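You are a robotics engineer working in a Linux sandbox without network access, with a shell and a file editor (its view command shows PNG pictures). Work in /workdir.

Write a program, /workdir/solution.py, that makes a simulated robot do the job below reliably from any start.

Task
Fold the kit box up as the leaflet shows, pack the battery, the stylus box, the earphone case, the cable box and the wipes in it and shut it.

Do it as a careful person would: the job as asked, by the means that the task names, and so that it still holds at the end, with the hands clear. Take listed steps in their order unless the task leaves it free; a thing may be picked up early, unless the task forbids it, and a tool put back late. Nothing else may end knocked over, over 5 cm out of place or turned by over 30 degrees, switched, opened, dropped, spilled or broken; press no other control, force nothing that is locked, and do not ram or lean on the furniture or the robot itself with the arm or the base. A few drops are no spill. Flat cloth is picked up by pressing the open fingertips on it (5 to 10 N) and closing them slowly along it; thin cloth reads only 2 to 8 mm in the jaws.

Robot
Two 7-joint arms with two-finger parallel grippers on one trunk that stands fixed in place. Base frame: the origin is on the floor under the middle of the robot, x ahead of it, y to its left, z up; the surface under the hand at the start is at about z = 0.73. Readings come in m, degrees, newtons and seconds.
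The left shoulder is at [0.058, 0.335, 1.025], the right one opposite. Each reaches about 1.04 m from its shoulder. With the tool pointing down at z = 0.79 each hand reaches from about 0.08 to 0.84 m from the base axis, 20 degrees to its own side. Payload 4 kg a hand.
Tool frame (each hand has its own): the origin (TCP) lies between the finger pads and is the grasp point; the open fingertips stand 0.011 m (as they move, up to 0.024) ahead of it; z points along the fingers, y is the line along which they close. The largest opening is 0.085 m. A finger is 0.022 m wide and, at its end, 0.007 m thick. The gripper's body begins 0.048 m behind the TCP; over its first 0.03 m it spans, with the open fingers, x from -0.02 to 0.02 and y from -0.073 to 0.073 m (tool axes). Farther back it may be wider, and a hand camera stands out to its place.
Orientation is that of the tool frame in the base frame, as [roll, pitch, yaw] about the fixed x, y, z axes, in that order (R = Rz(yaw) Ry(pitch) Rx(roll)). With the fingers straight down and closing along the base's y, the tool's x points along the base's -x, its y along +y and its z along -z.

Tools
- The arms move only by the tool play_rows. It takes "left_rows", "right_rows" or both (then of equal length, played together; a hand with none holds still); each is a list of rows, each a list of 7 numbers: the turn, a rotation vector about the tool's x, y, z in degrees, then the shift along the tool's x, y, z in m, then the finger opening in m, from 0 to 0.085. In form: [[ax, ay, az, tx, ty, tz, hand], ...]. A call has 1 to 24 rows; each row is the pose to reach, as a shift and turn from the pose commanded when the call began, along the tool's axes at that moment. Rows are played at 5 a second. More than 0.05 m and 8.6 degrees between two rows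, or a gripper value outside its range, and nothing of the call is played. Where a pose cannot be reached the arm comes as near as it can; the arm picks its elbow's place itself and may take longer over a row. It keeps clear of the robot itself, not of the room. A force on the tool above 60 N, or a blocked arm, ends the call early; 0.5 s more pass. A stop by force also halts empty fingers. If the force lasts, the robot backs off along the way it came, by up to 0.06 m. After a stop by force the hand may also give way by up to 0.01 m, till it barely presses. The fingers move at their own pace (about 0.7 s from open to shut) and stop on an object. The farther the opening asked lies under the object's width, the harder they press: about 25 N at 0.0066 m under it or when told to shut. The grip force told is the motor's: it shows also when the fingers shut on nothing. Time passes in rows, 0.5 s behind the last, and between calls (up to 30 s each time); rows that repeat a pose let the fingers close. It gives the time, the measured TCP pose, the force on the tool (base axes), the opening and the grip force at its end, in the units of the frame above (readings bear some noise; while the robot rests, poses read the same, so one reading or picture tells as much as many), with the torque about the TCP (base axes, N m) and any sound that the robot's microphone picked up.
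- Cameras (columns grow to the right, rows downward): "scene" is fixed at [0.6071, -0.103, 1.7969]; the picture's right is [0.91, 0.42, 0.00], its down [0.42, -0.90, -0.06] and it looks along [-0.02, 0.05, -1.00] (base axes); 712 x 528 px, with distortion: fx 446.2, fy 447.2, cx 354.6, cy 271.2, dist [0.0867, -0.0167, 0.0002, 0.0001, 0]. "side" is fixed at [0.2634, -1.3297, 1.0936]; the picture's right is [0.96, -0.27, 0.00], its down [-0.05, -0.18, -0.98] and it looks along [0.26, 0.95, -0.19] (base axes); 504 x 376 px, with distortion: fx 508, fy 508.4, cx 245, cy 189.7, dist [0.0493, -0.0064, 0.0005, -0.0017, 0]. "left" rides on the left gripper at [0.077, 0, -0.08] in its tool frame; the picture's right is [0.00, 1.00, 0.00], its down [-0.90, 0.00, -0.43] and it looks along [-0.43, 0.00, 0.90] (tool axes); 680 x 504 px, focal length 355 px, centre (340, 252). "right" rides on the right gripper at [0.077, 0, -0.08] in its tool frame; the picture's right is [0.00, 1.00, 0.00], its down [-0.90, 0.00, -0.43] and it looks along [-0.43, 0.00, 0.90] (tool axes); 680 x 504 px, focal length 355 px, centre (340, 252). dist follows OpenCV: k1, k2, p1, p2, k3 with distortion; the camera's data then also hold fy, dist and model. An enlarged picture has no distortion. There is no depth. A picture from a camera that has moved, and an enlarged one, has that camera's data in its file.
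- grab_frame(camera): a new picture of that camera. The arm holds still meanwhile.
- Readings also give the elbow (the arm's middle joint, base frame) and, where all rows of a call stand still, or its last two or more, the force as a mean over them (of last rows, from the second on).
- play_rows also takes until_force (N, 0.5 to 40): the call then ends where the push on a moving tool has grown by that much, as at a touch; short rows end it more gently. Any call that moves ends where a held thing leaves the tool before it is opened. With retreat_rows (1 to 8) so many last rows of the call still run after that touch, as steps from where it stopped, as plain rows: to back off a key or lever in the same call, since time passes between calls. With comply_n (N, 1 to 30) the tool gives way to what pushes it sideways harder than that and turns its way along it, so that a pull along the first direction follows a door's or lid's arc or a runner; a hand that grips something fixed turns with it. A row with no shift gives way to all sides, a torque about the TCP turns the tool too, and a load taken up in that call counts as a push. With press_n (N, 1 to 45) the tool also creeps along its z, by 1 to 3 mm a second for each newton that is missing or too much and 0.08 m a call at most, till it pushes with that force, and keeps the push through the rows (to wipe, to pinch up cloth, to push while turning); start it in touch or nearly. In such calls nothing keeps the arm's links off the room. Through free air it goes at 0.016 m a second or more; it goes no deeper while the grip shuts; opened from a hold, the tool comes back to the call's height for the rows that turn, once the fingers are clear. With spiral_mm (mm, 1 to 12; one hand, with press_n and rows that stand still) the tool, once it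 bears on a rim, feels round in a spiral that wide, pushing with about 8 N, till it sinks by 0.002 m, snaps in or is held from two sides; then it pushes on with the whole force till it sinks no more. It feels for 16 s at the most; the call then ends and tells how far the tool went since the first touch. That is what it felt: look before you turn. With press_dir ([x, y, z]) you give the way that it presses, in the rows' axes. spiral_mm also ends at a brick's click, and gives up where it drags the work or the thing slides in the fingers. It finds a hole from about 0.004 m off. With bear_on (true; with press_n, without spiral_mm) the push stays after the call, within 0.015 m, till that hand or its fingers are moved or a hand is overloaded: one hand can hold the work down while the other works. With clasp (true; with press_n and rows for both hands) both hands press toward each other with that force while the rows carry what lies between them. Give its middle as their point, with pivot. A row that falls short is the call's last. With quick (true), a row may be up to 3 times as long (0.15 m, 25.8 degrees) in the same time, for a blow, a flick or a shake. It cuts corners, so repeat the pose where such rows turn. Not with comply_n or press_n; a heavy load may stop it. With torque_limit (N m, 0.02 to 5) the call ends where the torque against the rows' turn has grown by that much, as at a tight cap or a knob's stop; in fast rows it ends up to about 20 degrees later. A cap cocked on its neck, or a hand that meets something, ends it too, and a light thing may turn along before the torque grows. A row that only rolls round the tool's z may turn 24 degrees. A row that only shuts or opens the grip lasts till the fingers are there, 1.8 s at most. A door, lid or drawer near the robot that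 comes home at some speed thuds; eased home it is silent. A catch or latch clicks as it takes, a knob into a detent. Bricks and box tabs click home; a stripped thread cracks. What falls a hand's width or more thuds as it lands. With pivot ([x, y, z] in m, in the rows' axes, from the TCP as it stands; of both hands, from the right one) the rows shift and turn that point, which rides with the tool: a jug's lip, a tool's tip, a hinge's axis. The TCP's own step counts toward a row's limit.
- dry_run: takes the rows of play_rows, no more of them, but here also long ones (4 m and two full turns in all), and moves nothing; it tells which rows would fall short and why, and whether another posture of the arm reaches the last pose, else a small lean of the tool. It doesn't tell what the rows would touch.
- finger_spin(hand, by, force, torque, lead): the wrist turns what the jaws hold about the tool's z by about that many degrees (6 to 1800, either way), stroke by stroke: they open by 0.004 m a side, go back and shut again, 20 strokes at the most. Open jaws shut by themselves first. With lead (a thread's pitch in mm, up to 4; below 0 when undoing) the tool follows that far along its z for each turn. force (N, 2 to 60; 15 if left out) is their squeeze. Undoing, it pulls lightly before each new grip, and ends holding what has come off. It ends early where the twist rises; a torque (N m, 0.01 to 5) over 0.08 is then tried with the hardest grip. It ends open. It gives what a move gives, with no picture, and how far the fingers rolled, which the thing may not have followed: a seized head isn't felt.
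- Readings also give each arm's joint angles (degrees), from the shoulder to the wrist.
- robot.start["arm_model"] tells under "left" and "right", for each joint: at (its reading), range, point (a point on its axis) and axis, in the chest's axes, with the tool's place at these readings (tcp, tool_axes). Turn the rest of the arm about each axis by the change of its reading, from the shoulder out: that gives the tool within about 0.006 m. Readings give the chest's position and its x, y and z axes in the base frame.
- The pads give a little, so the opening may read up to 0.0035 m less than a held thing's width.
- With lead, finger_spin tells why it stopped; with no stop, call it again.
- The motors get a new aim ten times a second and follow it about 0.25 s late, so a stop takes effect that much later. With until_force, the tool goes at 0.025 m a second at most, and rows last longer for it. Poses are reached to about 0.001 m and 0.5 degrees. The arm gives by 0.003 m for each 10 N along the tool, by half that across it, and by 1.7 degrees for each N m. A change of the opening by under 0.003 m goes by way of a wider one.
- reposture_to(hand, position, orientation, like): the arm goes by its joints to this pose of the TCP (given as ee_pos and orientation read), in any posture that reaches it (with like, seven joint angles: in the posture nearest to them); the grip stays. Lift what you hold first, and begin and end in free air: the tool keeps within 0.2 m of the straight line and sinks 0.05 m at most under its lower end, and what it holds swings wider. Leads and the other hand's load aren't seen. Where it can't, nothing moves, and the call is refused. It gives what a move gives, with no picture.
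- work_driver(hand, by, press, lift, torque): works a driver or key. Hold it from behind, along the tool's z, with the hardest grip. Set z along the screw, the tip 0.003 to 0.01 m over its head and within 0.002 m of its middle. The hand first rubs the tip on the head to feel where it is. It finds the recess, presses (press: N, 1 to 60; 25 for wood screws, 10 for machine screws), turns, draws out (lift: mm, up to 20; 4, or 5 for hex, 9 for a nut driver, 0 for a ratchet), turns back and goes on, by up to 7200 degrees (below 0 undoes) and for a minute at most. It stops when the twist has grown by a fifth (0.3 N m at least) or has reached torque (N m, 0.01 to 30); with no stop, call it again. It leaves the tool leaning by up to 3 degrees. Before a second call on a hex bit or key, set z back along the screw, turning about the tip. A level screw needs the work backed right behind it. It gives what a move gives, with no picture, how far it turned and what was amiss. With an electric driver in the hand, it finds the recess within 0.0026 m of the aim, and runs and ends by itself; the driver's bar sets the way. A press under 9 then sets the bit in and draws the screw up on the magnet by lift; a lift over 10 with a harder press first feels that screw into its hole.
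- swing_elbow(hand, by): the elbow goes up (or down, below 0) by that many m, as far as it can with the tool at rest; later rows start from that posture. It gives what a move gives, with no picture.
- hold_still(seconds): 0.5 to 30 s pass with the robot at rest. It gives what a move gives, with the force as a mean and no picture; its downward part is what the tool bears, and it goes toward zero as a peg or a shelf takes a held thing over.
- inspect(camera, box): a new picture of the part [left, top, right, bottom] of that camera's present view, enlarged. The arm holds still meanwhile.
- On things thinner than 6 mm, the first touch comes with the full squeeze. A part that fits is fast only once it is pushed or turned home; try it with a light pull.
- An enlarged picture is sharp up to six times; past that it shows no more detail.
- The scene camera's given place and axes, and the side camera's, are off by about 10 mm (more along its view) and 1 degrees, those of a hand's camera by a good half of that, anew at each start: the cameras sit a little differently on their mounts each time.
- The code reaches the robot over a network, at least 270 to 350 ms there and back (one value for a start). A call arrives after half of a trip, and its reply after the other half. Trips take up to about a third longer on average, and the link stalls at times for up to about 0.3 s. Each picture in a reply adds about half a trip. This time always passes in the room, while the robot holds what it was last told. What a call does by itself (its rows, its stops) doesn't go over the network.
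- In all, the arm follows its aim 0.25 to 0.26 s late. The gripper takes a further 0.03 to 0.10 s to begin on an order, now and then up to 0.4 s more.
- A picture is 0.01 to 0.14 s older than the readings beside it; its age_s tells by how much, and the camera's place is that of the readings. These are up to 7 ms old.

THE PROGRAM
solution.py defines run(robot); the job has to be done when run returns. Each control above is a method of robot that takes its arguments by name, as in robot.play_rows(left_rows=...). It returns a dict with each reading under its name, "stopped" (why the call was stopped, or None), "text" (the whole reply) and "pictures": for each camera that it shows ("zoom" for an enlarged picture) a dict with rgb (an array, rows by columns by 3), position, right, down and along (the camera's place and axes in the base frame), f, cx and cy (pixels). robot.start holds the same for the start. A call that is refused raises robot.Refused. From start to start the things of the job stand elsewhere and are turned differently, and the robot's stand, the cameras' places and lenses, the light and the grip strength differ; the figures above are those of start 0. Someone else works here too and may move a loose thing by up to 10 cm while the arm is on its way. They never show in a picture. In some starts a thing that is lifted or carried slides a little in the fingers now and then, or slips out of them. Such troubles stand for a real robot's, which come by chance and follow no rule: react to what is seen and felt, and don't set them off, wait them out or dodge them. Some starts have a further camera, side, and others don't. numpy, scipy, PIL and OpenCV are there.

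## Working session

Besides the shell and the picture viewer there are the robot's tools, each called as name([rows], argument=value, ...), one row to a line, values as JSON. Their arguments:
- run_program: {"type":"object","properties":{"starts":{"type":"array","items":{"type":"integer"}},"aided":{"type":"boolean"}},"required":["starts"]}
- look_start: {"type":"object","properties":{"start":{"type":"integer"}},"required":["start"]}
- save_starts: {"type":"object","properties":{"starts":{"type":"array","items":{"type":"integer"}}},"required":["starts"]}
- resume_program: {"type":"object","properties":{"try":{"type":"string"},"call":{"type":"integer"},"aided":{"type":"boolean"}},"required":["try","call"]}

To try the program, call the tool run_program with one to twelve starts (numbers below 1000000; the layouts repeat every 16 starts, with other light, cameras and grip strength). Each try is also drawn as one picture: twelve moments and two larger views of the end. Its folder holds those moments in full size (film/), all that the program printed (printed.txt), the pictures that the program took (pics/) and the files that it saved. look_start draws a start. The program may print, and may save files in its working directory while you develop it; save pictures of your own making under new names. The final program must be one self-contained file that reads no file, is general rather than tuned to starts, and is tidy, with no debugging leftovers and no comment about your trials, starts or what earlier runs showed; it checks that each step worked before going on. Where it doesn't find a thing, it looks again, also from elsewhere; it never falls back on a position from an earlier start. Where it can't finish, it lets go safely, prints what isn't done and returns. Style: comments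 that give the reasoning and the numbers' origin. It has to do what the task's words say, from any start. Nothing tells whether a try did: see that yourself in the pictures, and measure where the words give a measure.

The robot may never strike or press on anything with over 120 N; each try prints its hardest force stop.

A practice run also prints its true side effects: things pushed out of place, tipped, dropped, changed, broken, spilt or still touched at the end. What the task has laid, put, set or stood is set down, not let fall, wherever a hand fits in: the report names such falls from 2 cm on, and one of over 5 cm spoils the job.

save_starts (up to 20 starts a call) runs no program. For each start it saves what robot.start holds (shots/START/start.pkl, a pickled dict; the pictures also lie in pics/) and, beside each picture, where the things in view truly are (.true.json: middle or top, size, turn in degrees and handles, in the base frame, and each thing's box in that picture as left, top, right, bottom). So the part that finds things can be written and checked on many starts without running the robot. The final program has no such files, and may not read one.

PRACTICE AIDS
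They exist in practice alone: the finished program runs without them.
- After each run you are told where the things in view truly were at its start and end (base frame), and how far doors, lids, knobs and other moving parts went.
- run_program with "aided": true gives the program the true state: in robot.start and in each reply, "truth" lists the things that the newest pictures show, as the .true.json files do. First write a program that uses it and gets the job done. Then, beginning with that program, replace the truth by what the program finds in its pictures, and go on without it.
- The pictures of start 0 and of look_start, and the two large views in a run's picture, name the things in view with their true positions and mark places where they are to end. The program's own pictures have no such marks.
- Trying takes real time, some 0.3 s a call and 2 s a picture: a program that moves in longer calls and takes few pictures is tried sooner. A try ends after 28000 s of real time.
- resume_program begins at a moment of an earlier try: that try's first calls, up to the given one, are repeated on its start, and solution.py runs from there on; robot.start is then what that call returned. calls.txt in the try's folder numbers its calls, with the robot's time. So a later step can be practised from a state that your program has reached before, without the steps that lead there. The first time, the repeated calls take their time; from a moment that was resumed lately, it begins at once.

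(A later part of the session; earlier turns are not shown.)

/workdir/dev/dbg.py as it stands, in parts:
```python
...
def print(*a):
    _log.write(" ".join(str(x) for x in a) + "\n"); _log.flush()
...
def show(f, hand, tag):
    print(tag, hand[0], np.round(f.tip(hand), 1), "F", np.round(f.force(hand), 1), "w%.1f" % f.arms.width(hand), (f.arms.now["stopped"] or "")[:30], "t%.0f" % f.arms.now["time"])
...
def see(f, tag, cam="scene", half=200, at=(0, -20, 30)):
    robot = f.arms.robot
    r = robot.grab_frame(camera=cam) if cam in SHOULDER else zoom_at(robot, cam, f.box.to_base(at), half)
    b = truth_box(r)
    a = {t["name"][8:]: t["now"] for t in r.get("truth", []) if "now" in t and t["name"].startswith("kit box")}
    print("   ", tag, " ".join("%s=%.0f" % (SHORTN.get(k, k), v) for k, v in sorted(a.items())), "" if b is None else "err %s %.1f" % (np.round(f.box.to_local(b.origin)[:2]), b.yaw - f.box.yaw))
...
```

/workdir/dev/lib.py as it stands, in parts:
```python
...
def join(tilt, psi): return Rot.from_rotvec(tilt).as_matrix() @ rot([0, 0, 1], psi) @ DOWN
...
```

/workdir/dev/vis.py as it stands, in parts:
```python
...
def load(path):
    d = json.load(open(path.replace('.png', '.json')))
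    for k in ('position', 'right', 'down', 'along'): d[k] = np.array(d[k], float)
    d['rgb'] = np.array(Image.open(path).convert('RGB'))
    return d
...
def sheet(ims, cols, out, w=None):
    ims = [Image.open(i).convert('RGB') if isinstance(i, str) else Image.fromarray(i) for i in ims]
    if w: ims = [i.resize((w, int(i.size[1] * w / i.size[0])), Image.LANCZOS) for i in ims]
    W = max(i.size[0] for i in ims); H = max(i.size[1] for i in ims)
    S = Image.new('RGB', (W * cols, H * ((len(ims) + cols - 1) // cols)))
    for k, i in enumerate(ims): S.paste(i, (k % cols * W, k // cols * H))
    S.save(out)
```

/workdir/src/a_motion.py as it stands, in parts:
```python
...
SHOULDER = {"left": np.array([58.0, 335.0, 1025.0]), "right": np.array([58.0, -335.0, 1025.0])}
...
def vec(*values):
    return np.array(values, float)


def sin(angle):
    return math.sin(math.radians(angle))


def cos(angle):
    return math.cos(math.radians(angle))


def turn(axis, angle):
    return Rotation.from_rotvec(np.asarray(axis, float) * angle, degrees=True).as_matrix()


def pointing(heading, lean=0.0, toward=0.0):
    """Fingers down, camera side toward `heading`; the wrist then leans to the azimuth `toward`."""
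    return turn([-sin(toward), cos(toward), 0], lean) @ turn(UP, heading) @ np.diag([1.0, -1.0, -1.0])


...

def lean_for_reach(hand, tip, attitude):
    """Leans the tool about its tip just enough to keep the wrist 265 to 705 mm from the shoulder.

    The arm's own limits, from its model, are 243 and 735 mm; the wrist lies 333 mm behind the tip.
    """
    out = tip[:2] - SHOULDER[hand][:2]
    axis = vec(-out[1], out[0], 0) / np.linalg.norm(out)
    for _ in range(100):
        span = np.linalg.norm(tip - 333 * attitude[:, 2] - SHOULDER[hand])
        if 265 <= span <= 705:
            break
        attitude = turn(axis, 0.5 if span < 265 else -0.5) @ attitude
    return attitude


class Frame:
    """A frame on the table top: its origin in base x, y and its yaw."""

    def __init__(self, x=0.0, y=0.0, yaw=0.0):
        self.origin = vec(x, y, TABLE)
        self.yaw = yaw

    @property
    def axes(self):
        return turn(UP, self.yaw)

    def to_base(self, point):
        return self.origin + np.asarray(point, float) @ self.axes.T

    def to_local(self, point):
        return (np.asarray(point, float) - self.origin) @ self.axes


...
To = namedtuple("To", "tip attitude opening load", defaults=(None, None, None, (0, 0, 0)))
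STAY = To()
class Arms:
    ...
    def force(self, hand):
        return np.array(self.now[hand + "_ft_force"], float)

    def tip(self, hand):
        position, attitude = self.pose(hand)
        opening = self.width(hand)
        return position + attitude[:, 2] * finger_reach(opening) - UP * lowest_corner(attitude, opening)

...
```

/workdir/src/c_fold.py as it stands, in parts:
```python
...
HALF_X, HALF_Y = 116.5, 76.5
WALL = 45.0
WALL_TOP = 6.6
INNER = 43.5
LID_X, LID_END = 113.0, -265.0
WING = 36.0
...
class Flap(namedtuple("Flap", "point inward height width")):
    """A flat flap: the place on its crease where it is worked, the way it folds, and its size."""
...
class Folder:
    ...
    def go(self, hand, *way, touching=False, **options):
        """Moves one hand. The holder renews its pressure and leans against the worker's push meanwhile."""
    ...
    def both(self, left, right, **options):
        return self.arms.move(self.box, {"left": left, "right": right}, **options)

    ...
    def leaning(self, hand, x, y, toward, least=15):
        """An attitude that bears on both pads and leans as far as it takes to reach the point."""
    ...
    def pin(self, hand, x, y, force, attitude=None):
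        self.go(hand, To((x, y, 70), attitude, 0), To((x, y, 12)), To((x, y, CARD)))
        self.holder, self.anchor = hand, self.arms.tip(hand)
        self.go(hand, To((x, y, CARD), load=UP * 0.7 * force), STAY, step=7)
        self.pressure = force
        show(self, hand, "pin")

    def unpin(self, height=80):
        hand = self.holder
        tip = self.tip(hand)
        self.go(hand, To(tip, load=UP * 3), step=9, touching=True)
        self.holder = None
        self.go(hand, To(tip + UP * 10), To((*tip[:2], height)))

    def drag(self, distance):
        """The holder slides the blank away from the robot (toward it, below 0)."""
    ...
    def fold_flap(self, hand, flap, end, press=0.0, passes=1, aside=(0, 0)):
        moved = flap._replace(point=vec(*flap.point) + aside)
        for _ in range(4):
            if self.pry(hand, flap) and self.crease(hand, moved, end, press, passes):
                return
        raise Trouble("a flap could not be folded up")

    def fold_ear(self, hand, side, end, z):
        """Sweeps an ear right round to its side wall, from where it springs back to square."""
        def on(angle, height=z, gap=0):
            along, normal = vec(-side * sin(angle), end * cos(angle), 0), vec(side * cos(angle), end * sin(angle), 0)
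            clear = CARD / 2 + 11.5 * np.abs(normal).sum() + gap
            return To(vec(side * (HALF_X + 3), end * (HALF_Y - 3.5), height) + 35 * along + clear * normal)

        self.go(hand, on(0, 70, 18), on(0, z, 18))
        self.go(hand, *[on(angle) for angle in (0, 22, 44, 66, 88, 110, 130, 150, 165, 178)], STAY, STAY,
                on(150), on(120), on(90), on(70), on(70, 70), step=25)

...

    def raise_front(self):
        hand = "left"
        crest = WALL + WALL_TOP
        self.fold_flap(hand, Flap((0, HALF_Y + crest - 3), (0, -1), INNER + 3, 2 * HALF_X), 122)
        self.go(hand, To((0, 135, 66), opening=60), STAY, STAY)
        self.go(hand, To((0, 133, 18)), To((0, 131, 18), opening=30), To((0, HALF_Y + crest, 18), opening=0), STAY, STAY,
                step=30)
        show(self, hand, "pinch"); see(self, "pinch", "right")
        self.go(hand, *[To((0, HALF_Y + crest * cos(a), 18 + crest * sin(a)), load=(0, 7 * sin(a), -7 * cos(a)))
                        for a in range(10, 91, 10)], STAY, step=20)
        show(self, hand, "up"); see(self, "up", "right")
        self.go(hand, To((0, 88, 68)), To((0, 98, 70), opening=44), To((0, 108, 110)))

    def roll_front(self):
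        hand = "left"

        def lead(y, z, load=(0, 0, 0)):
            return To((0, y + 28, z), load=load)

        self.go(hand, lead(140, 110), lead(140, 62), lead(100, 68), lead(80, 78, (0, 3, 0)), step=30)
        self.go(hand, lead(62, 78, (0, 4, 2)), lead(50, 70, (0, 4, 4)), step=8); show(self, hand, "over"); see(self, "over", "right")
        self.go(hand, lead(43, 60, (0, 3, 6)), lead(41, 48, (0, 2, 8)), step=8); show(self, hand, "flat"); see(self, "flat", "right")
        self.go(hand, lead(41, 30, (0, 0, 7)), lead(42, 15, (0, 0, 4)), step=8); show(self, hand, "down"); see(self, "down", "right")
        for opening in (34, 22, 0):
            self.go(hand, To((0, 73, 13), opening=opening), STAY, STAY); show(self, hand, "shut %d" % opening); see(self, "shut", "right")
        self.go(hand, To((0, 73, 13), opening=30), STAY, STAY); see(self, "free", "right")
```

View /workdir/tmp.png

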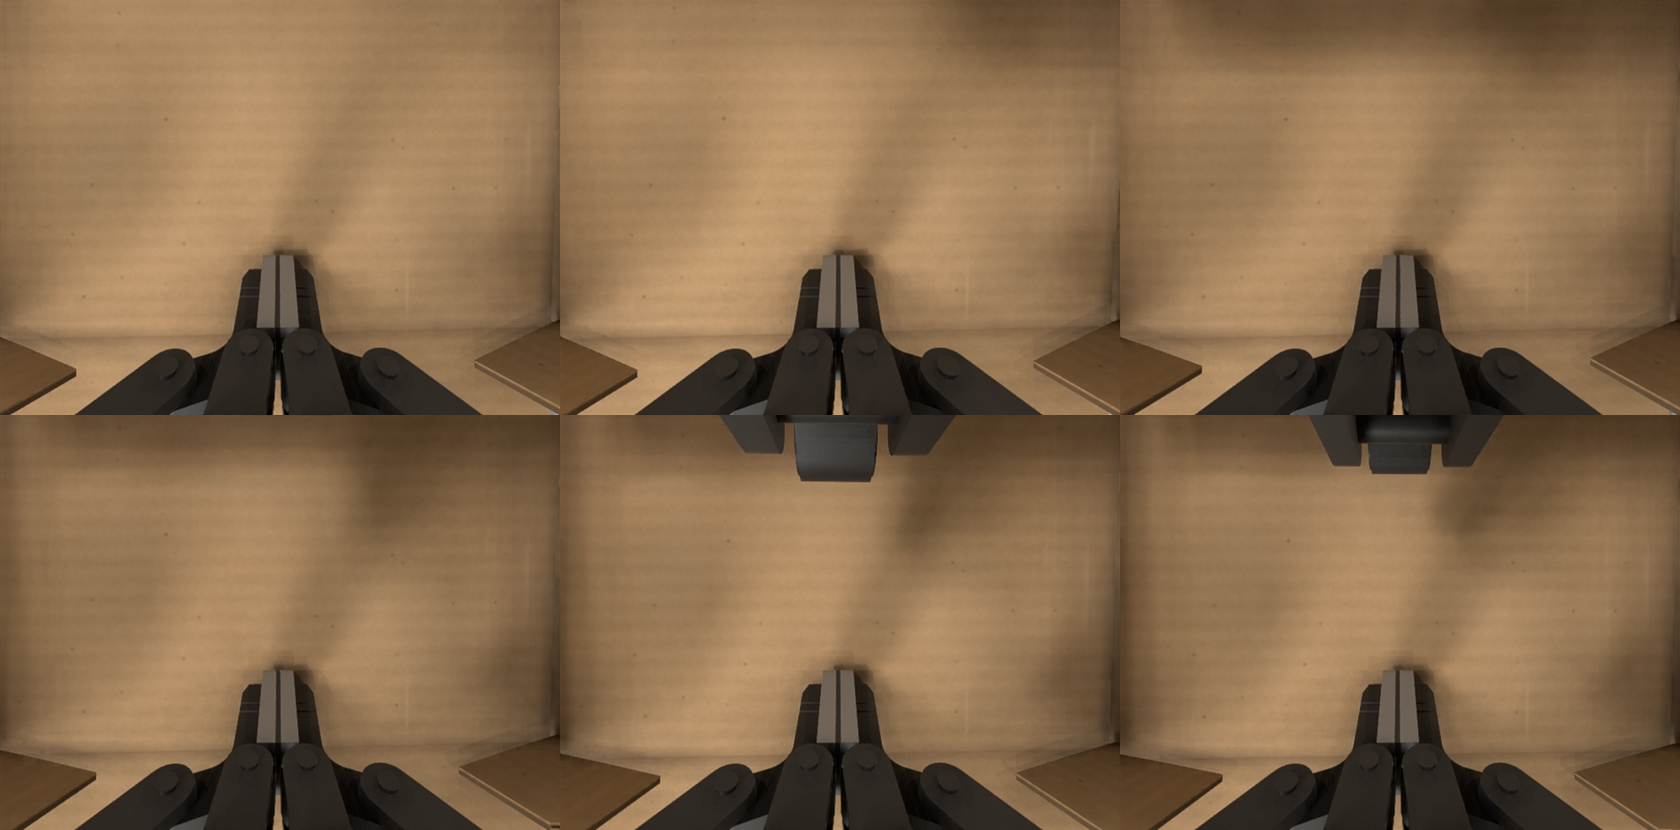

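View /workdir/runs/020_start6/film.png

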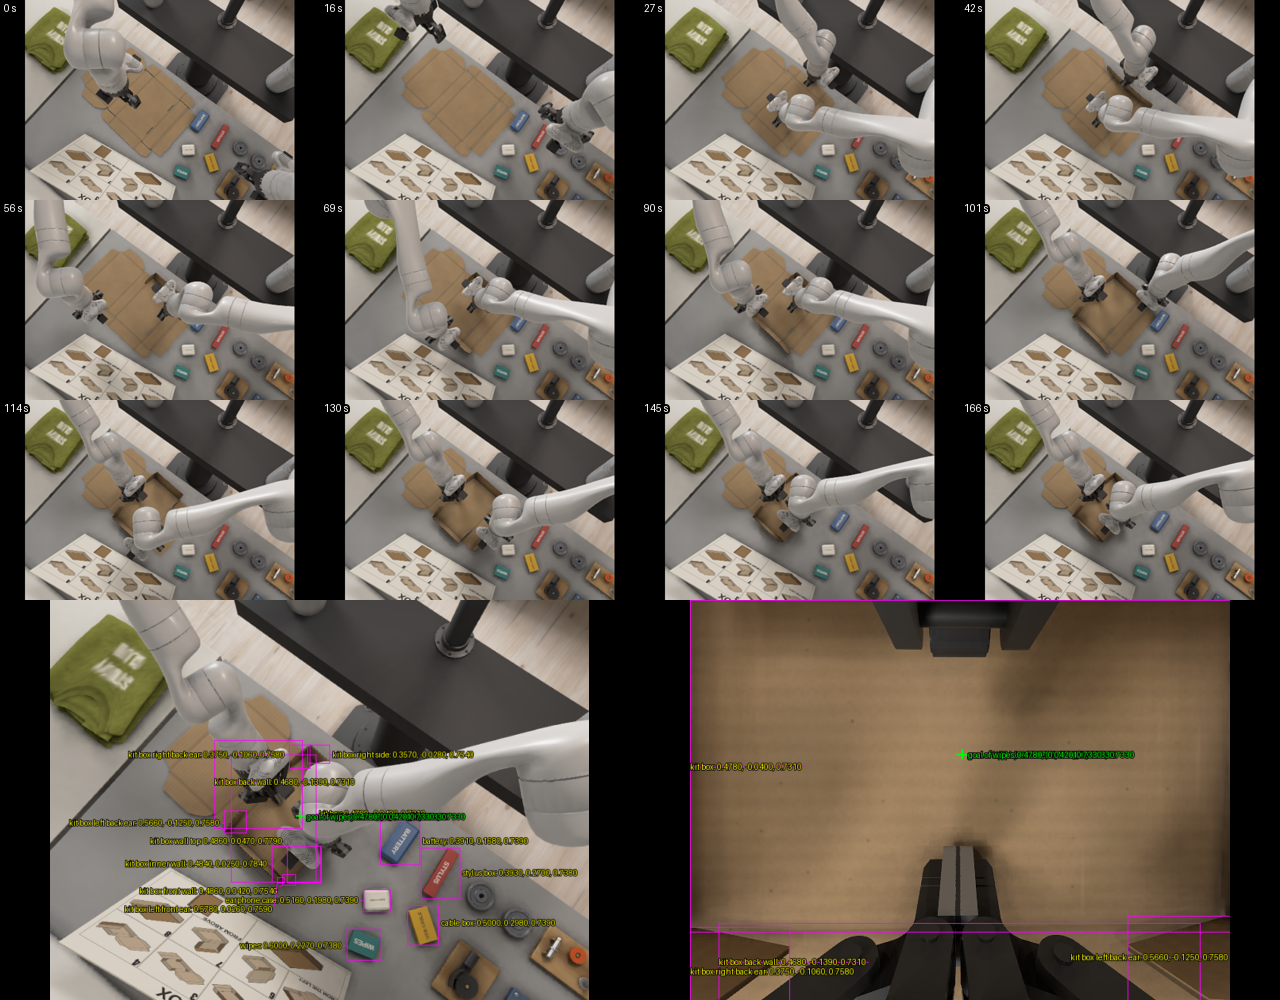

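```bash
cd /workdir && ls runs/020_start6/film; cat runs/020_start6/printed.txt | head -30; python3 -c "
import json
d=json.load(open('shots/0/pics/000_scene.true.json')) if __import__('os').path.exists('shots/0/pics/000_scene.true.json') else None
import glob; print(glob.glob('shots/0/pics/*'))
for t in (d if isinstance(d,list) else d.get('things',d)): print(t)
"
```

```text
00_0s.png
01_16s.png
02_27s.png
03_42s.png
04_56s.png
05_69s.png
06_90s.png
07_101s.png
08_114s.png
09_130s.png
10_145s.png
11_166s.png
['shots/0/pics/000_scene.png', 'shots/0/pics/000_left.json', 'shots/0/pics/000_left.png', 'shots/0/pics/000_side.true.json', 'shots/0/pics/000_scene.json', 'shots/0/pics/000_scene.true.json', 'shots/0/pics/000_right.true.json', 'shots/0/pics/000_right.png', 'shots/0/pics/000_left.true.json', 'shots/0/pics/000_side.json', 'shots/0/pics/000_right.json', 'shots/0/pics/000_side.png']
{'name': 'kit box', 'centre': [0.548, -0.179, 0.731], 'size': [0.233, 0.153, 0.003], 'yaw': -161.0, 'tilt': 0, 'foot_top_z': [0.73, 0.733], 'box': [258, 283, 363, 359]}
{'name': 'battery', 'centre': [0.438, 0.074, 0.739], 'size': [0.044, 0.088, 0.019], 'yaw': -85.0, 'tilt': 0, 'foot_top_z': [0.73, 0.749], 'box': [294, 191, 334, 220]}
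{'name': 'kit box inside', 'top': [0.548, -0.181, 0.733], 'size': [0.206, 0.116], 'yaw': -161.0}
{'name': 'stylus box', 'centre': [0.464, 0.147, 0.738], 'size': [0.024, 0.105, 0.017], 'yaw': 72.0, 'tilt': 0, 'foot_top_z': [0.73, 0.747], 'box': [317, 164, 356, 203]}
{'name': 'earphone case', 'centre': [0.611, 0.062, 0.739], 'size': [0.042, 0.052, 0.019], 'yaw': -70.0, 'tilt': 0, 'foot_top_z': [0.73, 0.749], 'box': [366, 231, 388, 249]}
{'name': 'cable box', 'centre': [0.591, 0.156, 0.739], 'size': [0.038, 0.066, 0.018], 'yaw': -15.0, 'tilt': 0, 'foot_top_z': [0.73, 0.748], 'box': [371, 186, 401, 218]}
{'name': 'wipes', 'centre': [0.697, 0.207, 0.738], 'size': [0.04, 0.056, 0.017], 'yaw': 10.0, 'tilt': 0, 'foot_top_z': [0.73, 0.747], 'box': [423, 188, 446, 215]}
{'name': 'grey castor wheel', 'centre': [0.433, 0.258, 0.739], 'size': [0.055, 0.055, 0.018], 'yaw': -90.0, 'tilt': 0, 'foot_top_z': [0.73, 0.748], 'box': [334, 125, 350, 150]}
{'name': 'castor body', 'centre': [0.574, 0.318, 0.757], 'size': [0.053, 0.027, 0.079], 'yaw': -90.0, 'tilt': 90, 'foot_top_z': [0.744, 0.771], 'box': [389, 130, 425, 154]}
{'name': 'body rest', 'centre': [0.58, 0.318, 0.745], 'size': [0.09, 0.106, 0.03], 'yaw': -90.0, 'tilt': 0, 'foot_top_z': [0.73, 0.76], 'box': [382, 115, 437, 167]}
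{'name': 'grey castor wheel', 'centre': [0.433, 0.342, 0.739], 'size': [0.055, 0.055, 0.018], 'yaw': -90.0, 'tilt': 0, 'foot_top_z': [0.73, 0.748]}
{'name': 'castor stem', 'centre': [0.433, 0.415, 0.758], 'size': [0.016, 0.016, 0.046], 'yaw': -90.0, 'tilt': 90, 'foot_top_z': [0.75, 0.766]}
{'name': 'kit box right front ear', 'centre': [0.384, -0.127, 0.731], 'handles': [[0.381, -0.105, 0.731]], 'moves': 'turns', 'axis': [0.95, 0.32, 0.0], 'pivot': [0.392, -0.154, 0.731], 'now': -0.0, 'shut_open': [90.0, 0.0], 'box': [259, 259, 268, 270]}
{'name': 'kit box front wall', 'centre': [0.516, -0.085, 0.731], 'moves': 'turns', 'axis': [0.95, 0.32, 0.0], 'pivot': [0.523, -0.107, 0.731], 'now': -0.0, 'shut_open': [90.0, 0.0], 'box': [268, 264, 365, 295]}
{'name': 'kit box wall top', 'centre': [0.508, -0.061, 0.731], 'moves': 'turns', 'axis': [0.95, 0.32, 0.0], 'pivot': [0.509, -0.064, 0.731], 'now': -0.0, 'shut_open': [90.0, 0.0], 'box': [270, 262, 363, 275]}
{'name': 'brake disc', 'centre': [0.417, 0.458, 0.752], 'size': [0.03, 0.03, 0.005], 'yaw': -90.0, 'tilt': 0, 'foot_top_z': [0.75, 0.755]}
```

```bash
cd /workdir && cat > dev/layouts.py <<'E'
import json,glob,numpy as np
def truth(n):
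    out={}
    for f in sorted(glob.glob(f'shots/{n}/pics/*.true.json')):
        d=json.load(open(f)); d=d if isinstance(d,list) else d.get('things')
        for t in d: out.setdefault(t['name'],t)
    return out
def layout(n):
    T=truth(n); b=T['kit box']; yaw=b['yaw']%360-180
    e=1000*T['castor body']['centre'][0]-225 if 'castor body' in T else 1000*T['body rest']['centre'][0]-231
    return 1000*b['centre'][0],1000*b['centre'][1],yaw,e,T
if __name__=='__main__':
  for n in range(16):
    x,y,yaw,e,T=layout(n); c,s=np.cos(np.radians(yaw)),np.sin(np.radians(yaw))
    it=[]
    for k in ('battery','stylus box','earphone case','cable box','wipes'):
        if k in T:
            p=1000*np.array(T[k]['centre'][:2])-(x,y); it.append('%s(%4.0f,%4.0f)'%(k[0],p@(c,s),p@(-s,c)))
    print('%2d x%4.0f y%5.0f yaw%4.0f edge%4.0f (+%3.0f)'%(n,x,y,yaw,e,x-e),' '.join(it))
E
python3 dev/layouts.py; python3 -c "
import sys,glob; sys.path.insert(0,'dev')
from vis import *
f=sorted(glob.glob('runs/020_start12/film/*.png')); print(f)
sheet(f[4:10],3,'tmp.png',620)
"
```

```text
 0 x 548 y -179 yaw  19 edge 349 (+199) b( -22, 275) s(  27, 336) e( 138, 207) c( 150, 303) w( 267, 316)
 1 x 535 y -252 yaw -15 edge 349 (+186) b(-161, 247) s(-256, 346) e( -43, 241) c(-116, 346) w(  58, 263)
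 2 x 407 y -140 yaw  25 edge 199 (+208) b(  21, 274) s( -45, 339) e( 131, 208) c( 178, 300) w( 227, 193)
 3 x 402 y -209 yaw  14 edge 199 (+203) b( 235, 335) s( -91, 252) e( -13, 239) c( 107, 363) w( 183, 210)
 4 x 476 y -128 yaw   2 edge 249 (+227) b(-147, 222) s(-200, 332) e(  48, 325) c(  19, 238) w( 116, 240)
 5 x 458 y -152 yaw  24 edge 299 (+159) b( 102, 232) s(  15, 300) e( 264, 200) c( 205, 262) w( 158, 342)
 6 x 478 y  -38 yaw  -6 edge 299 (+179) b(-108, 196) s(-117, 297) e(  13, 239) c( -13, 336) w(  94, 276)
 7 x 422 y -123 yaw  -5 edge 249 (+173) b( -91, 244) s(-104, 323) e(  31, 296) c(  20, 392) w( 151, 379)
 8 x 446 y  -60 yaw -10 edge 299 (+147) b( -95, 230) s( -81, 338) e(  25, 382) c( 132, 345) w(  34, 276)
 9 x 531 y -107 yaw  -4 edge 349 (+182) b( -80, 237) s(-135, 302) e(  54, 264) c( -22, 389) w( 179, 250)
10 x 500 y -119 yaw  13 edge 299 (+201) b( -57, 293) s( -42, 372) e(  41, 284) c( 170, 366) w( 162, 229)
11 x 430 y  -67 yaw   3 edge 249 (+181) b(-146, 252) s( -57, 360) e(  -5, 225) c( 141, 383) w(  34, 296)
12 x 600 y -242 yaw   3 edge 399 (+201) b(-111, 238) s( -80, 328) e( 161, 177) c(  47, 324) w( 162, 306)
13 x 491 y -204 yaw  -3 edge 349 (+142) b(-102, 223) s( -42, 320) e(  81, 267) c( 160, 373) w( 151, 245)
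14 x 559 y -154 yaw   0 edge 399 (+160) b( -96, 211) s( -89, 292) e(  37, 262) c( 117, 239) w( 160, 173)
15 x 460 y  -90 yaw  17 edge 299 (+161) b(  35, 274) s( -39, 284) e( 113, 250) c( 214, 264) w( 209, 166)
['runs/020_start12/film/00_0s.png', 'runs/020_start12/film/01_19s.png', 'runs/020_start12/film/02_30s.png', 'runs/020_start12/film/03_39s.png', 'runs/020_start12/film/04_55s.png', 'runs/020_start12/film/05_68s.png', 'runs/020_start12/film/06_83s.png', 'runs/020_start12/film/07_98s.png', 'runs/020_start12/film/08_111s.png', 'runs/020_start12/film/09_119s.png', 'runs/020_start12/film/10_134s.png', 'runs/020_start12/film/11_147s.png']
```

View /workdir/tmp.png

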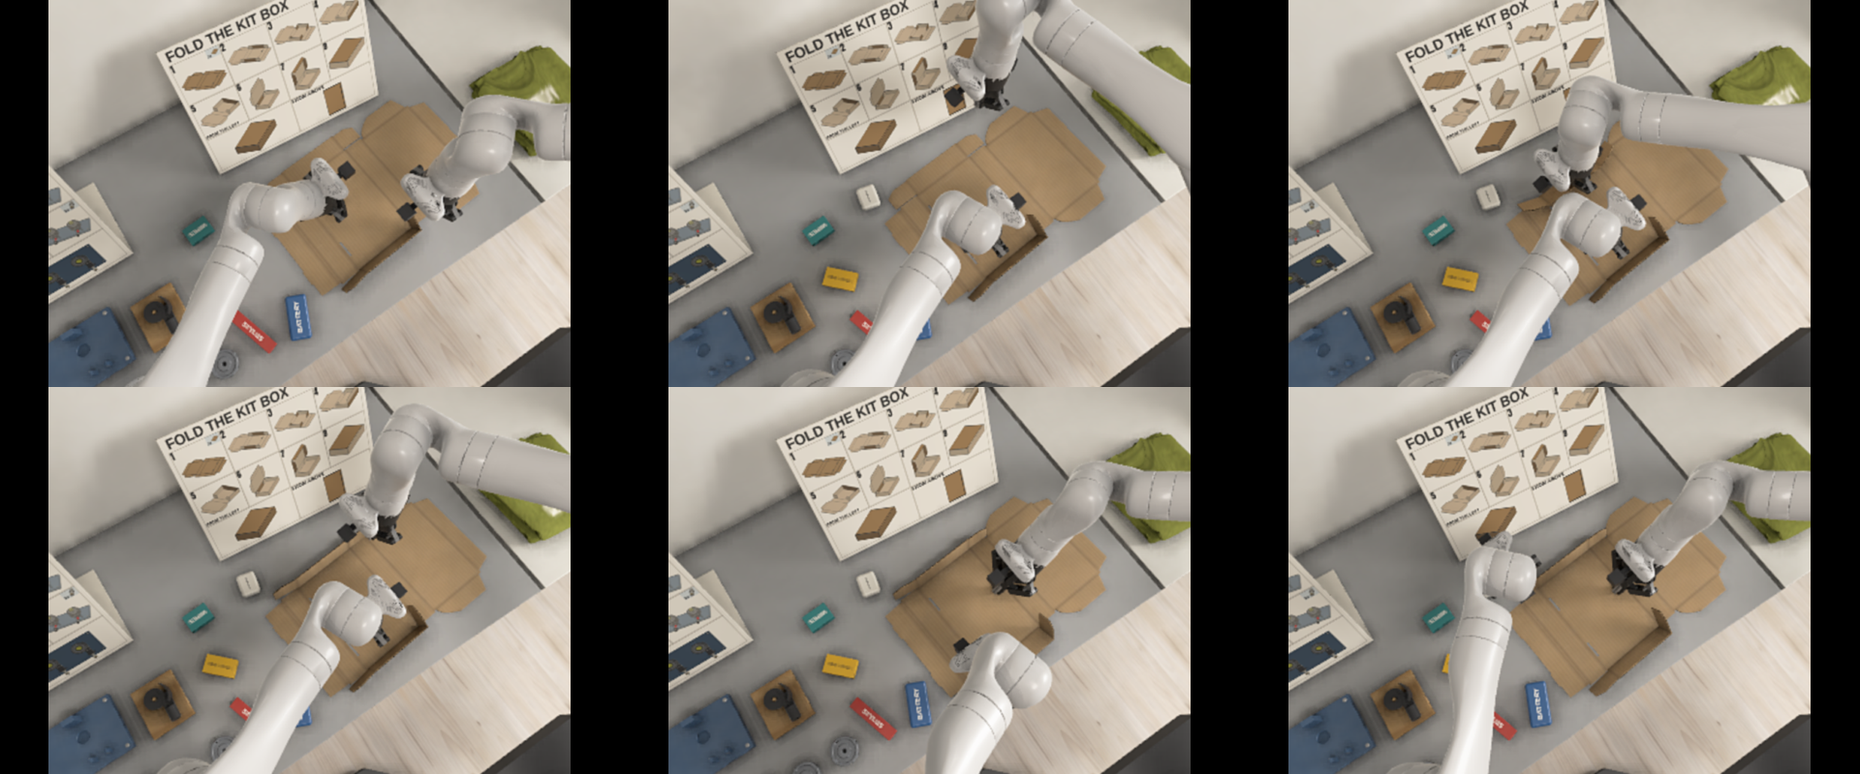

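```bash
cd /workdir && python3 - <<'E'
import re
p='src/a_motion.py'; s=open(p).read()
a=s.index('def lean_for_reach'); b=s.index('class Frame')
s=s[:a]+'''def lean_for_reach(hand, tip, attitude):
    """Leans the tool about its tip just enough to keep the wrist 262 to 708 mm from the shoulder.

    The arm's own limits, from its model, are 243 and 735 mm; the wrist lies 333 mm behind the tip.
    A lean about the line along which the jaws close leaves the pads upright, so that one is preferred.
    """
    for _ in range(100):
        out = tip - 333 * attitude[:, 2] - SHOULDER[hand]
        span = np.linalg.norm(out)
        if 262 <= span <= 708:
            break
        axis = vec(-out[1], out[0], 0)
        axis = axis + 15 * attitude[:, 1] * (axis @ attitude[:, 1])
        attitude = turn(axis / np.linalg.norm(axis), 0.5 if span < 262 else -0.5) @ attitude
    return attitude


'''+s[b:]
open(p,'w').write(s)
p='src/c_fold.py'; s=open(p).read()
a=s.index('    def fold_ear'); b=s.index('    def raise_front')
s=s[:a]+'''    def fold_ear(self, hand, side, end):
        """Squeezes an ear flat against its side wall, from where it springs back to square.

        One finger carries the ear round while the other backs the wall, which would else be pushed outward.
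        """
        def at(inward, past, z=24, opening=None):
            return To((side * (HALF_X - inward), end * (EAR_Y + past), z), opening=opening)

        self.go(hand, at(-42, 20, 70, 0), at(-42, 20))
        self.go(hand, at(-8, 20), at(-1, 20, opening=46), STAY, at(-1, -20), To(opening=24), at(1.5, -20, opening=3), STAY, STAY,
                step=15)
        show(self, hand, "squeeze"); see(self, "squeeze")
        self.go(hand, To(opening=24), at(-1, -20, opening=46), at(-1, 20), at(-1, 20, 70), step=20)

    def raise_sides(self):
        for side in (-1, 1):
            x = -40 * side
            near = np.linalg.norm((self.box.to_base((side * 175, 0, 0)) - SHOULDER["right"])[:2])
            y = float(np.clip(270 - near, 0, 45))
            attitude = self.leaning("left", x, y, 90)
            if side < 0:
                self.both([To((x, y, 100), attitude, 0)], [To((-175, y, 100), pointing(90), 0)])
            else:
                self.both([To((40, 130, 100)), To((x, 130, 100)), To((x, 60, 100), attitude)],
                          [To((-110, -130, 100)), To((30, -130, 100)), To((150, -130, 100))])
            self.pin("left", x, y, 22, attitude)
            if side < 0:
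                self.drag(max(0, self.table_edge + 18 - self.box.to_base((-HALF_X - WALL, y, 0))[0]))
            else:
                self.drag(min(0, self.table_edge + 178 - self.box.origin[0]))
            self.fold_flap("right", Flap((side * HALF_X, y), (-side, 0), WALL, 2 * HALF_Y), 148, press=13, passes=3)
            see(self, "side")
            self.pressure = 18
            for end in (1, -1):
                self.fold_ear("right", side, end)
                see(self, "ear")
            self.unpin()
        self.both([To((0, 150, 100), pointing(0))], [To((0, -50, 100), pointing(90, 22, -90))])
        self.pin("right", 0, -50, 22)

    def press(self, hand, target, limit=35, opening=None):
        """Pushes on toward a point, making up for what the arm gives. Returns whether the fingertips got there."""
        for _ in range(5):
            self.go(hand, To(target, opening=opening, load=self.force(hand)), STAY, step=8, touching=True)
            show(self, hand, "press")
            if np.linalg.norm(self.tip(hand) - target) < 3:
                return True
            if np.linalg.norm(self.force(hand)) > limit:
                break
        return False

'''+s[b:]
a=s.index('    def roll_front')
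s=s[:a]+'''    def roll_front(self):
        hand = "left"

        def lead(y, z, load=(0, 0, 0)):
            return To((0, y + 18, z), opening=36, load=load)

        self.go(hand, lead(146, 110), lead(146, 62), lead(106, 68), lead(86, 76, (0, 3, 0)), step=30)
        self.go(hand, lead(68, 76, (0, 4, 2)), lead(58, 67, (0, 4, 4)), lead(54, 56, (0, 3, 7)), step=8); show(self, hand, "over"); see(self, "over")
        self.press(hand, vec(0, 72, 44)); see(self, "flat")
        self.press(hand, vec(0, 67, 40), opening=26); see(self, "narrow")
        self.press(hand, vec(0, 67, 28)); see(self, "half")
        self.press(hand, vec(0, 67, 15)); see(self, "down")
        for opening in (16, 0):
            self.go(hand, To((0, 73, 13), opening=opening), STAY, STAY); show(self, hand, "shut %d" % opening); see(self, "shut")
        self.go(hand, To((0, 73, 13), opening=30), STAY, STAY, To((0, 73, 80))); see(self, "free")
'''
s=s.replace('''WALL_TOP = 6.6
''','''WALL_TOP = 6.6
EAR_Y = 73.0
''').replace('see(self, "pinch", "right")','see(self, "pinch")').replace('see(self, "up", "right")','see(self, "up")')
open(p,'w').write(s)
E
dev/mk e6
```

```text
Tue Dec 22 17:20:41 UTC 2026
```

run_program(starts=[6,3,12], aided=true)

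```text
start 6: the program ran to its end; ended at 182 s after 86 calls; force stops 0; side effects: kit box is still touched; picture: runs/021_start6/film.png
truly, at the start (base frame, m): kit box middle [0.478, -0.038, 0.731], turned 174.0 degrees; battery middle [0.391, 0.168, 0.739], turned -89.0 degrees; kit box inside top [0.478, -0.039, 0.733], turned 174.0 degrees; stylus box middle [0.393, 0.27, 0.738], turned -86.0 degrees; earphone case middle [0.516, 0.198, 0.739], turned -140.0 degrees; cable box middle [0.5, 0.298, 0.739], turned 143.0 degrees; wipes middle [0.6, 0.227, 0.738], turned -164.0 degrees; castor body middle [0.524, 0.417, 0.757], turned -90.0 degrees; body rest middle [0.53, 0.418, 0.745], turned -90.0 degrees; grey castor wheel middle [0.383, 0.358, 0.739], turned -90.0 degrees; grey castor wheel middle [0.383, 0.442, 0.739], turned -90.0 degrees; castor stem middle [0.383, 0.515, 0.758], turned -90.0 degrees; kit box back wall middle [0.469, -0.137, 0.731], turned to -0.0 degrees (shut 90.0, open 0.0); kit box left side middle [0.617, -0.051, 0.731], turned to 0.0 degrees (shut 90.0, open 0.0); kit box left back ear middle [0.607, -0.149, 0.731], turned to 0.0 degrees (shut 90.0, open 0.0); brake disc middle [0.367, 0.558, 0.752], turned -90.0 degrees
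truly, at the end (base frame, m): kit box middle [0.482, -0.044, 0.731], turned 165.0 degrees; battery middle [0.391, 0.181, 0.739], turned -80.0 degrees; kit box inside top [0.482, -0.045, 0.733], turned 165.0 degrees; stylus box middle [0.393, 0.27, 0.738], turned -86.0 degrees; earphone case middle [0.516, 0.198, 0.739], turned -140.0 degrees; cable box middle [0.5, 0.298, 0.739], turned 143.0 degrees; wipes middle [0.6, 0.227, 0.738], turned -164.0 degrees; kit box back wall middle [0.456, -0.139, 0.732], turned to 0.4 degrees (shut 90.0, open 0.0); kit box inner wall middle [0.514, 0.071, 0.766], turned to 90.6 degrees (shut 90.0, open 0.0); kit box front wall middle [0.508, 0.051, 0.737], turned to 14.6 degrees (shut 90.0, open 0.0); kit box wall top middle [0.515, 0.076, 0.744], turned to 4.3 degrees (shut 90.0, open 0.0); kit box left back ear middle [0.579, -0.172, 0.751], turned to -9.9 degrees (shut 90.0, open 0.0); kit box left side middle [0.601, -0.076, 0.753], turned to 71.4 degrees (shut 90.0, open 0.0); kit box lid middle [0.431, -0.23, 0.732], turned to -0.2 degrees (shut 90.0, open 0.0); kit box right back ear middle [0.331, -0.104, 0.75], turned to 1.8 degrees (shut 90.0, open 0.0); kit box right front ear middle [0.382, 0.089, 0.748], turned to -3.2 degrees (shut 90.0, open 0.0)
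truly, parts that move: kit box back wall turns from 90 (shut) to 0 (open) degrees: -0 at the start, -3.1 to 1 on the way, 0.4 at the end; kit box left side turns from 90 (shut) to 0 (open) degrees: 0 at the start, -0.1 to 145.7 on the way, 71.4 at the end; kit box left back ear turns from 90 (shut) to 0 (open) degrees: 0 at the start, -24.2 to 1.2 on the way, -9.9 at the end; kit box front wall turns from 90 (shut) to 0 (open) degrees: -0 at the start, -0.1 to 86.6 on the way, 14.6 at the end; kit box inner wall turns from 90 (shut) to 0 (open) degrees: 0 at the start, 0 to 154.8 on the way, 90.6 at the end; kit box left front ear turns from 90 (shut) to 0 (open) degrees: -0 at the start, -24.2 to 9 on the way, -0 at the end; kit box lid turns from 90 (shut) to 0 (open) degrees: 0 at the start, -0.2 to 0 on the way, -0.2 at the end; kit box right lid wing turns from 90 (shut) to 0 (open) degrees: 0 at the start, 0 to 0.1 on the way, 0.1 at the end

start 3: the program ran to its end; ended at 108 s after 41 calls; force stops 0; side effects: kit box is still touched; picture: runs/021_start3/film.png
truly, at the start (base frame, m): kit box middle [0.402, -0.209, 0.731], turned -166.0 degrees; battery middle [0.549, 0.173, 0.739], turned -103.0 degrees; kit box inside top [0.403, -0.211, 0.733], turned -166.0 degrees; stylus box middle [0.253, 0.014, 0.738], turned -166.0 degrees; earphone case middle [0.331, 0.02, 0.739], turned 11.0 degrees; cable box middle [0.418, 0.169, 0.739], turned -90.0 degrees; wipes middle [0.529, 0.039, 0.738], turned 27.0 degrees; castor body middle [0.424, 0.268, 0.757], turned -90.0 degrees; body rest middle [0.43, 0.268, 0.745], turned -90.0 degrees; kit box left back ear middle [0.561, -0.271, 0.731], turned to 0.0 degrees (shut 90.0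, open 0.0); kit box left side middle [0.537, -0.175, 0.731], turned to 0.0 degrees (shut 90.0, open 0.0); kit box back wall middle [0.426, -0.306, 0.731], turned to -0.0 degrees (shut 90.0, open 0.0); leaflet middle [0.715, -0.159, 0.863], turned -93.0 degrees; kit box left lid wing middle [0.575, -0.368, 0.731], turned to 0.0 degrees (shut 90.0, open 0.0); kit box lid middle [0.449, -0.397, 0.731], turned to 0.0 degrees (shut 90.0, open 0.0); kit box left front ear middle [0.512, -0.077, 0.731], turned to -0.0 degrees (shut 90.0, open 0.0)
truly, at the end (base frame, m): kit box middle [0.401, -0.217, 0.731], turned -159.0 degrees; battery middle [0.549, 0.173, 0.739], turned -103.0 degrees; kit box inside top [0.401, -0.219, 0.733], turned -159.0 degrees; stylus box middle [0.253, 0.014, 0.738], turned -166.0 degrees; earphone case middle [0.331, 0.02, 0.739], turned 11.0 degrees; cable box middle [0.418, 0.169, 0.739], turned -90.0 degrees; wipes middle [0.529, 0.039, 0.738], turned 27.0 degrees; kit box left side middle [0.531, -0.167, 0.731], turned to 0.0 degrees (shut 90.0, open 0.0); kit box right side middle [0.289, -0.261, 0.754], turned to 80.7 degrees (shut 90.0, open 0.0); kit box front wall middle [0.365, -0.125, 0.732], turned to 0.1 degrees (shut 90.0, open 0.0); kit box right front ear middle [0.252, -0.166, 0.754], turned to 0.7 degrees (shut 90.0, open 0.0); kit box left back ear middle [0.566, -0.259, 0.732], turned to 1.0 degrees (shut 90.0, open 0.0); kit box wall top middle [0.356, -0.101, 0.732], turned to -0.1 degrees (shut 90.0, open 0.0); kit box left front ear middle [0.494, -0.072, 0.732], turned to 0.1 degrees (shut 90.0, open 0.0); kit box back wall middle [0.437, -0.31, 0.731], turned to 0.1 degrees (shut 90.0, open 0.0); kit box inner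 wall middle [0.346, -0.077, 0.732], turned to 0.7 degrees (shut 90.0, open 0.0)
truly, parts that move: kit box left back ear turns from 90 (shut) to 0 (open) degrees: 0 at the start, 0 to 1.3 on the way, 1 at the end; kit box left side turns from 90 (shut) to 0 (open) degrees: 0 at the start, -0.1 to 0.2 on the way, 0 at the end; kit box back wall turns from 90 (shut) to 0 (open) degrees: -0 at the start, -0 to 0.1 on the way, 0.1 at the end; kit box left lid wing turns from 90 (shut) to 0 (open) degrees: 0 at the start, 0 to 0 on the way, 0 at the end; kit box lid turns from 90 (shut) to 0 (open) degrees: 0 at the start, 0 to 0 on the way, -0 at the end; kit box left front ear turns from 90 (shut) to 0 (open) degrees: -0 at the start, -0 to 0.1 on the way, 0.1 at the end; kit box right side turns from 90 (shut) to 0 (open) degrees: 0 at the start, 0 to 145.2 on the way, 80.7 at the end; kit box front wall turns from 90 (shut) to 0 (open) degrees: -0 at the start, -0.3 to 0.2 on the way, 0.1 at the end

start 12: the program ran to its end; ended at 106 s after 41 calls; force stops 0; side effects: kit box is still touched; picture: runs/021_start12/film.png
truly, at the start (base frame, m): kit box middle [0.6, -0.242, 0.731], turned -177.0 degrees; battery middle [0.477, -0.01, 0.739], turned -114.0 degrees; kit box inside top [0.6, -0.243, 0.733], turned -177.0 degrees; stylus box middle [0.503, 0.081, 0.738], turned 108.0 degrees; earphone case middle [0.752, -0.057, 0.739], turned -101.0 degrees; cable box middle [0.63, 0.084, 0.739], turned 135.0 degrees; wipes middle [0.746, 0.072, 0.738], turned 4.0 degrees; grey castor wheel middle [0.483, 0.158, 0.739], turned -90.0 degrees; castor body middle [0.624, 0.218, 0.757], turned -90.0 degrees; grey castor wheel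 middle [0.483, 0.242, 0.739], turned -90.0 degrees; body rest middle [0.63, 0.218, 0.745], turned -90.0 degrees; castor stem middle [0.483, 0.315, 0.758], turned -90.0 degrees; kit box right side middle [0.461, -0.249, 0.731], turned to 0.0 degrees (shut 90.0, open 0.0); kit box right back ear middle [0.467, -0.348, 0.731], turned to 0.0 degrees (shut 90.0, open 0.0); brake disc middle [0.467, 0.358, 0.752], turned -90.0 degrees; kit box right front ear middle [0.456, -0.147, 0.731], turned to -0.0 degrees (shut 90.0, open 0.0)
truly, at the end (base frame, m): kit box middle [0.59, -0.236, 0.731], turned -175.0 degrees; battery middle [0.477, -0.01, 0.739], turned -114.0 degrees; kit box inside top [0.59, -0.237, 0.733], turned -175.0 degrees; stylus box middle [0.503, 0.081, 0.738], turned 108.0 degrees; earphone case middle [0.752, -0.057, 0.739], turned -101.0 degrees; cable box middle [0.63, 0.084, 0.739], turned 135.0 degrees; wipes middle [0.746, 0.072, 0.738], turned 4.0 degrees; kit box left side middle [0.728, -0.224, 0.731], turned to 0.0 degrees (shut 90.0, open 0.0); kit box right side middle [0.47, -0.245, 0.754], turned to 80.0 degrees (shut 90.0, open 0.0); kit box front wall middle [0.582, -0.137, 0.732], turned to 0.1 degrees (shut 90.0, open 0.0); kit box left back ear middle [0.736, -0.323, 0.732], turned to 0.9 degrees (shut 90.0, open 0.0); kit box right front ear middle [0.461, -0.144, 0.754], turned to -1.4 degrees (shut 90.0, open 0.0); kit box left front ear middle [0.72, -0.123, 0.732], turned to 0.8 degrees (shut 90.0, open 0.0); kit box back wall middle [0.598, -0.335, 0.731], turned to 0.1 degrees (shut 90.0, open 0.0); kit box wall top middle [0.58, -0.111, 0.732], turned to -0.3 degrees (shut 90.0, open 0.0); kit box right back ear middle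 [0.478, -0.344, 0.754], turned to 1.2 degrees (shut 90.0, open 0.0)
truly, parts that move: kit box right side turns from 90 (shut) to 0 (open) degrees: 0 at the start, 0 to 144.7 on the way, 80 at the end; kit box right back ear turns from 90 (shut) to 0 (open) degrees: 0 at the start, -22 to 1.2 on the way, 1.2 at the end; kit box right front ear turns from 90 (shut) to 0 (open) degrees: -0 at the start, -22 to 1.5 on the way, -1.4 at the end; kit box front wall turns from 90 (shut) to 0 (open) degrees: -0 at the start, -0 to 0.3 on the way, 0.1 at the end; kit box left side turns from 90 (shut) to 0 (open) degrees: 0 at the start, -0.1 to 0.2 on the way, 0 at the end; kit box wall top turns from 90 (shut) to 0 (open) degrees: -0 at the start, -0.3 to -0 on the way, -0.3 at the end; kit box back wall turns from 90 (shut) to 0 (open) degrees: -0 at the start, -0 to 0.3 on the way, 0.1 at the end; kit box left front ear turns from 90 (shut) to 0 (open) degrees: -0 at the start, -0 to 0.9 on the way, 0.8 at the end
```

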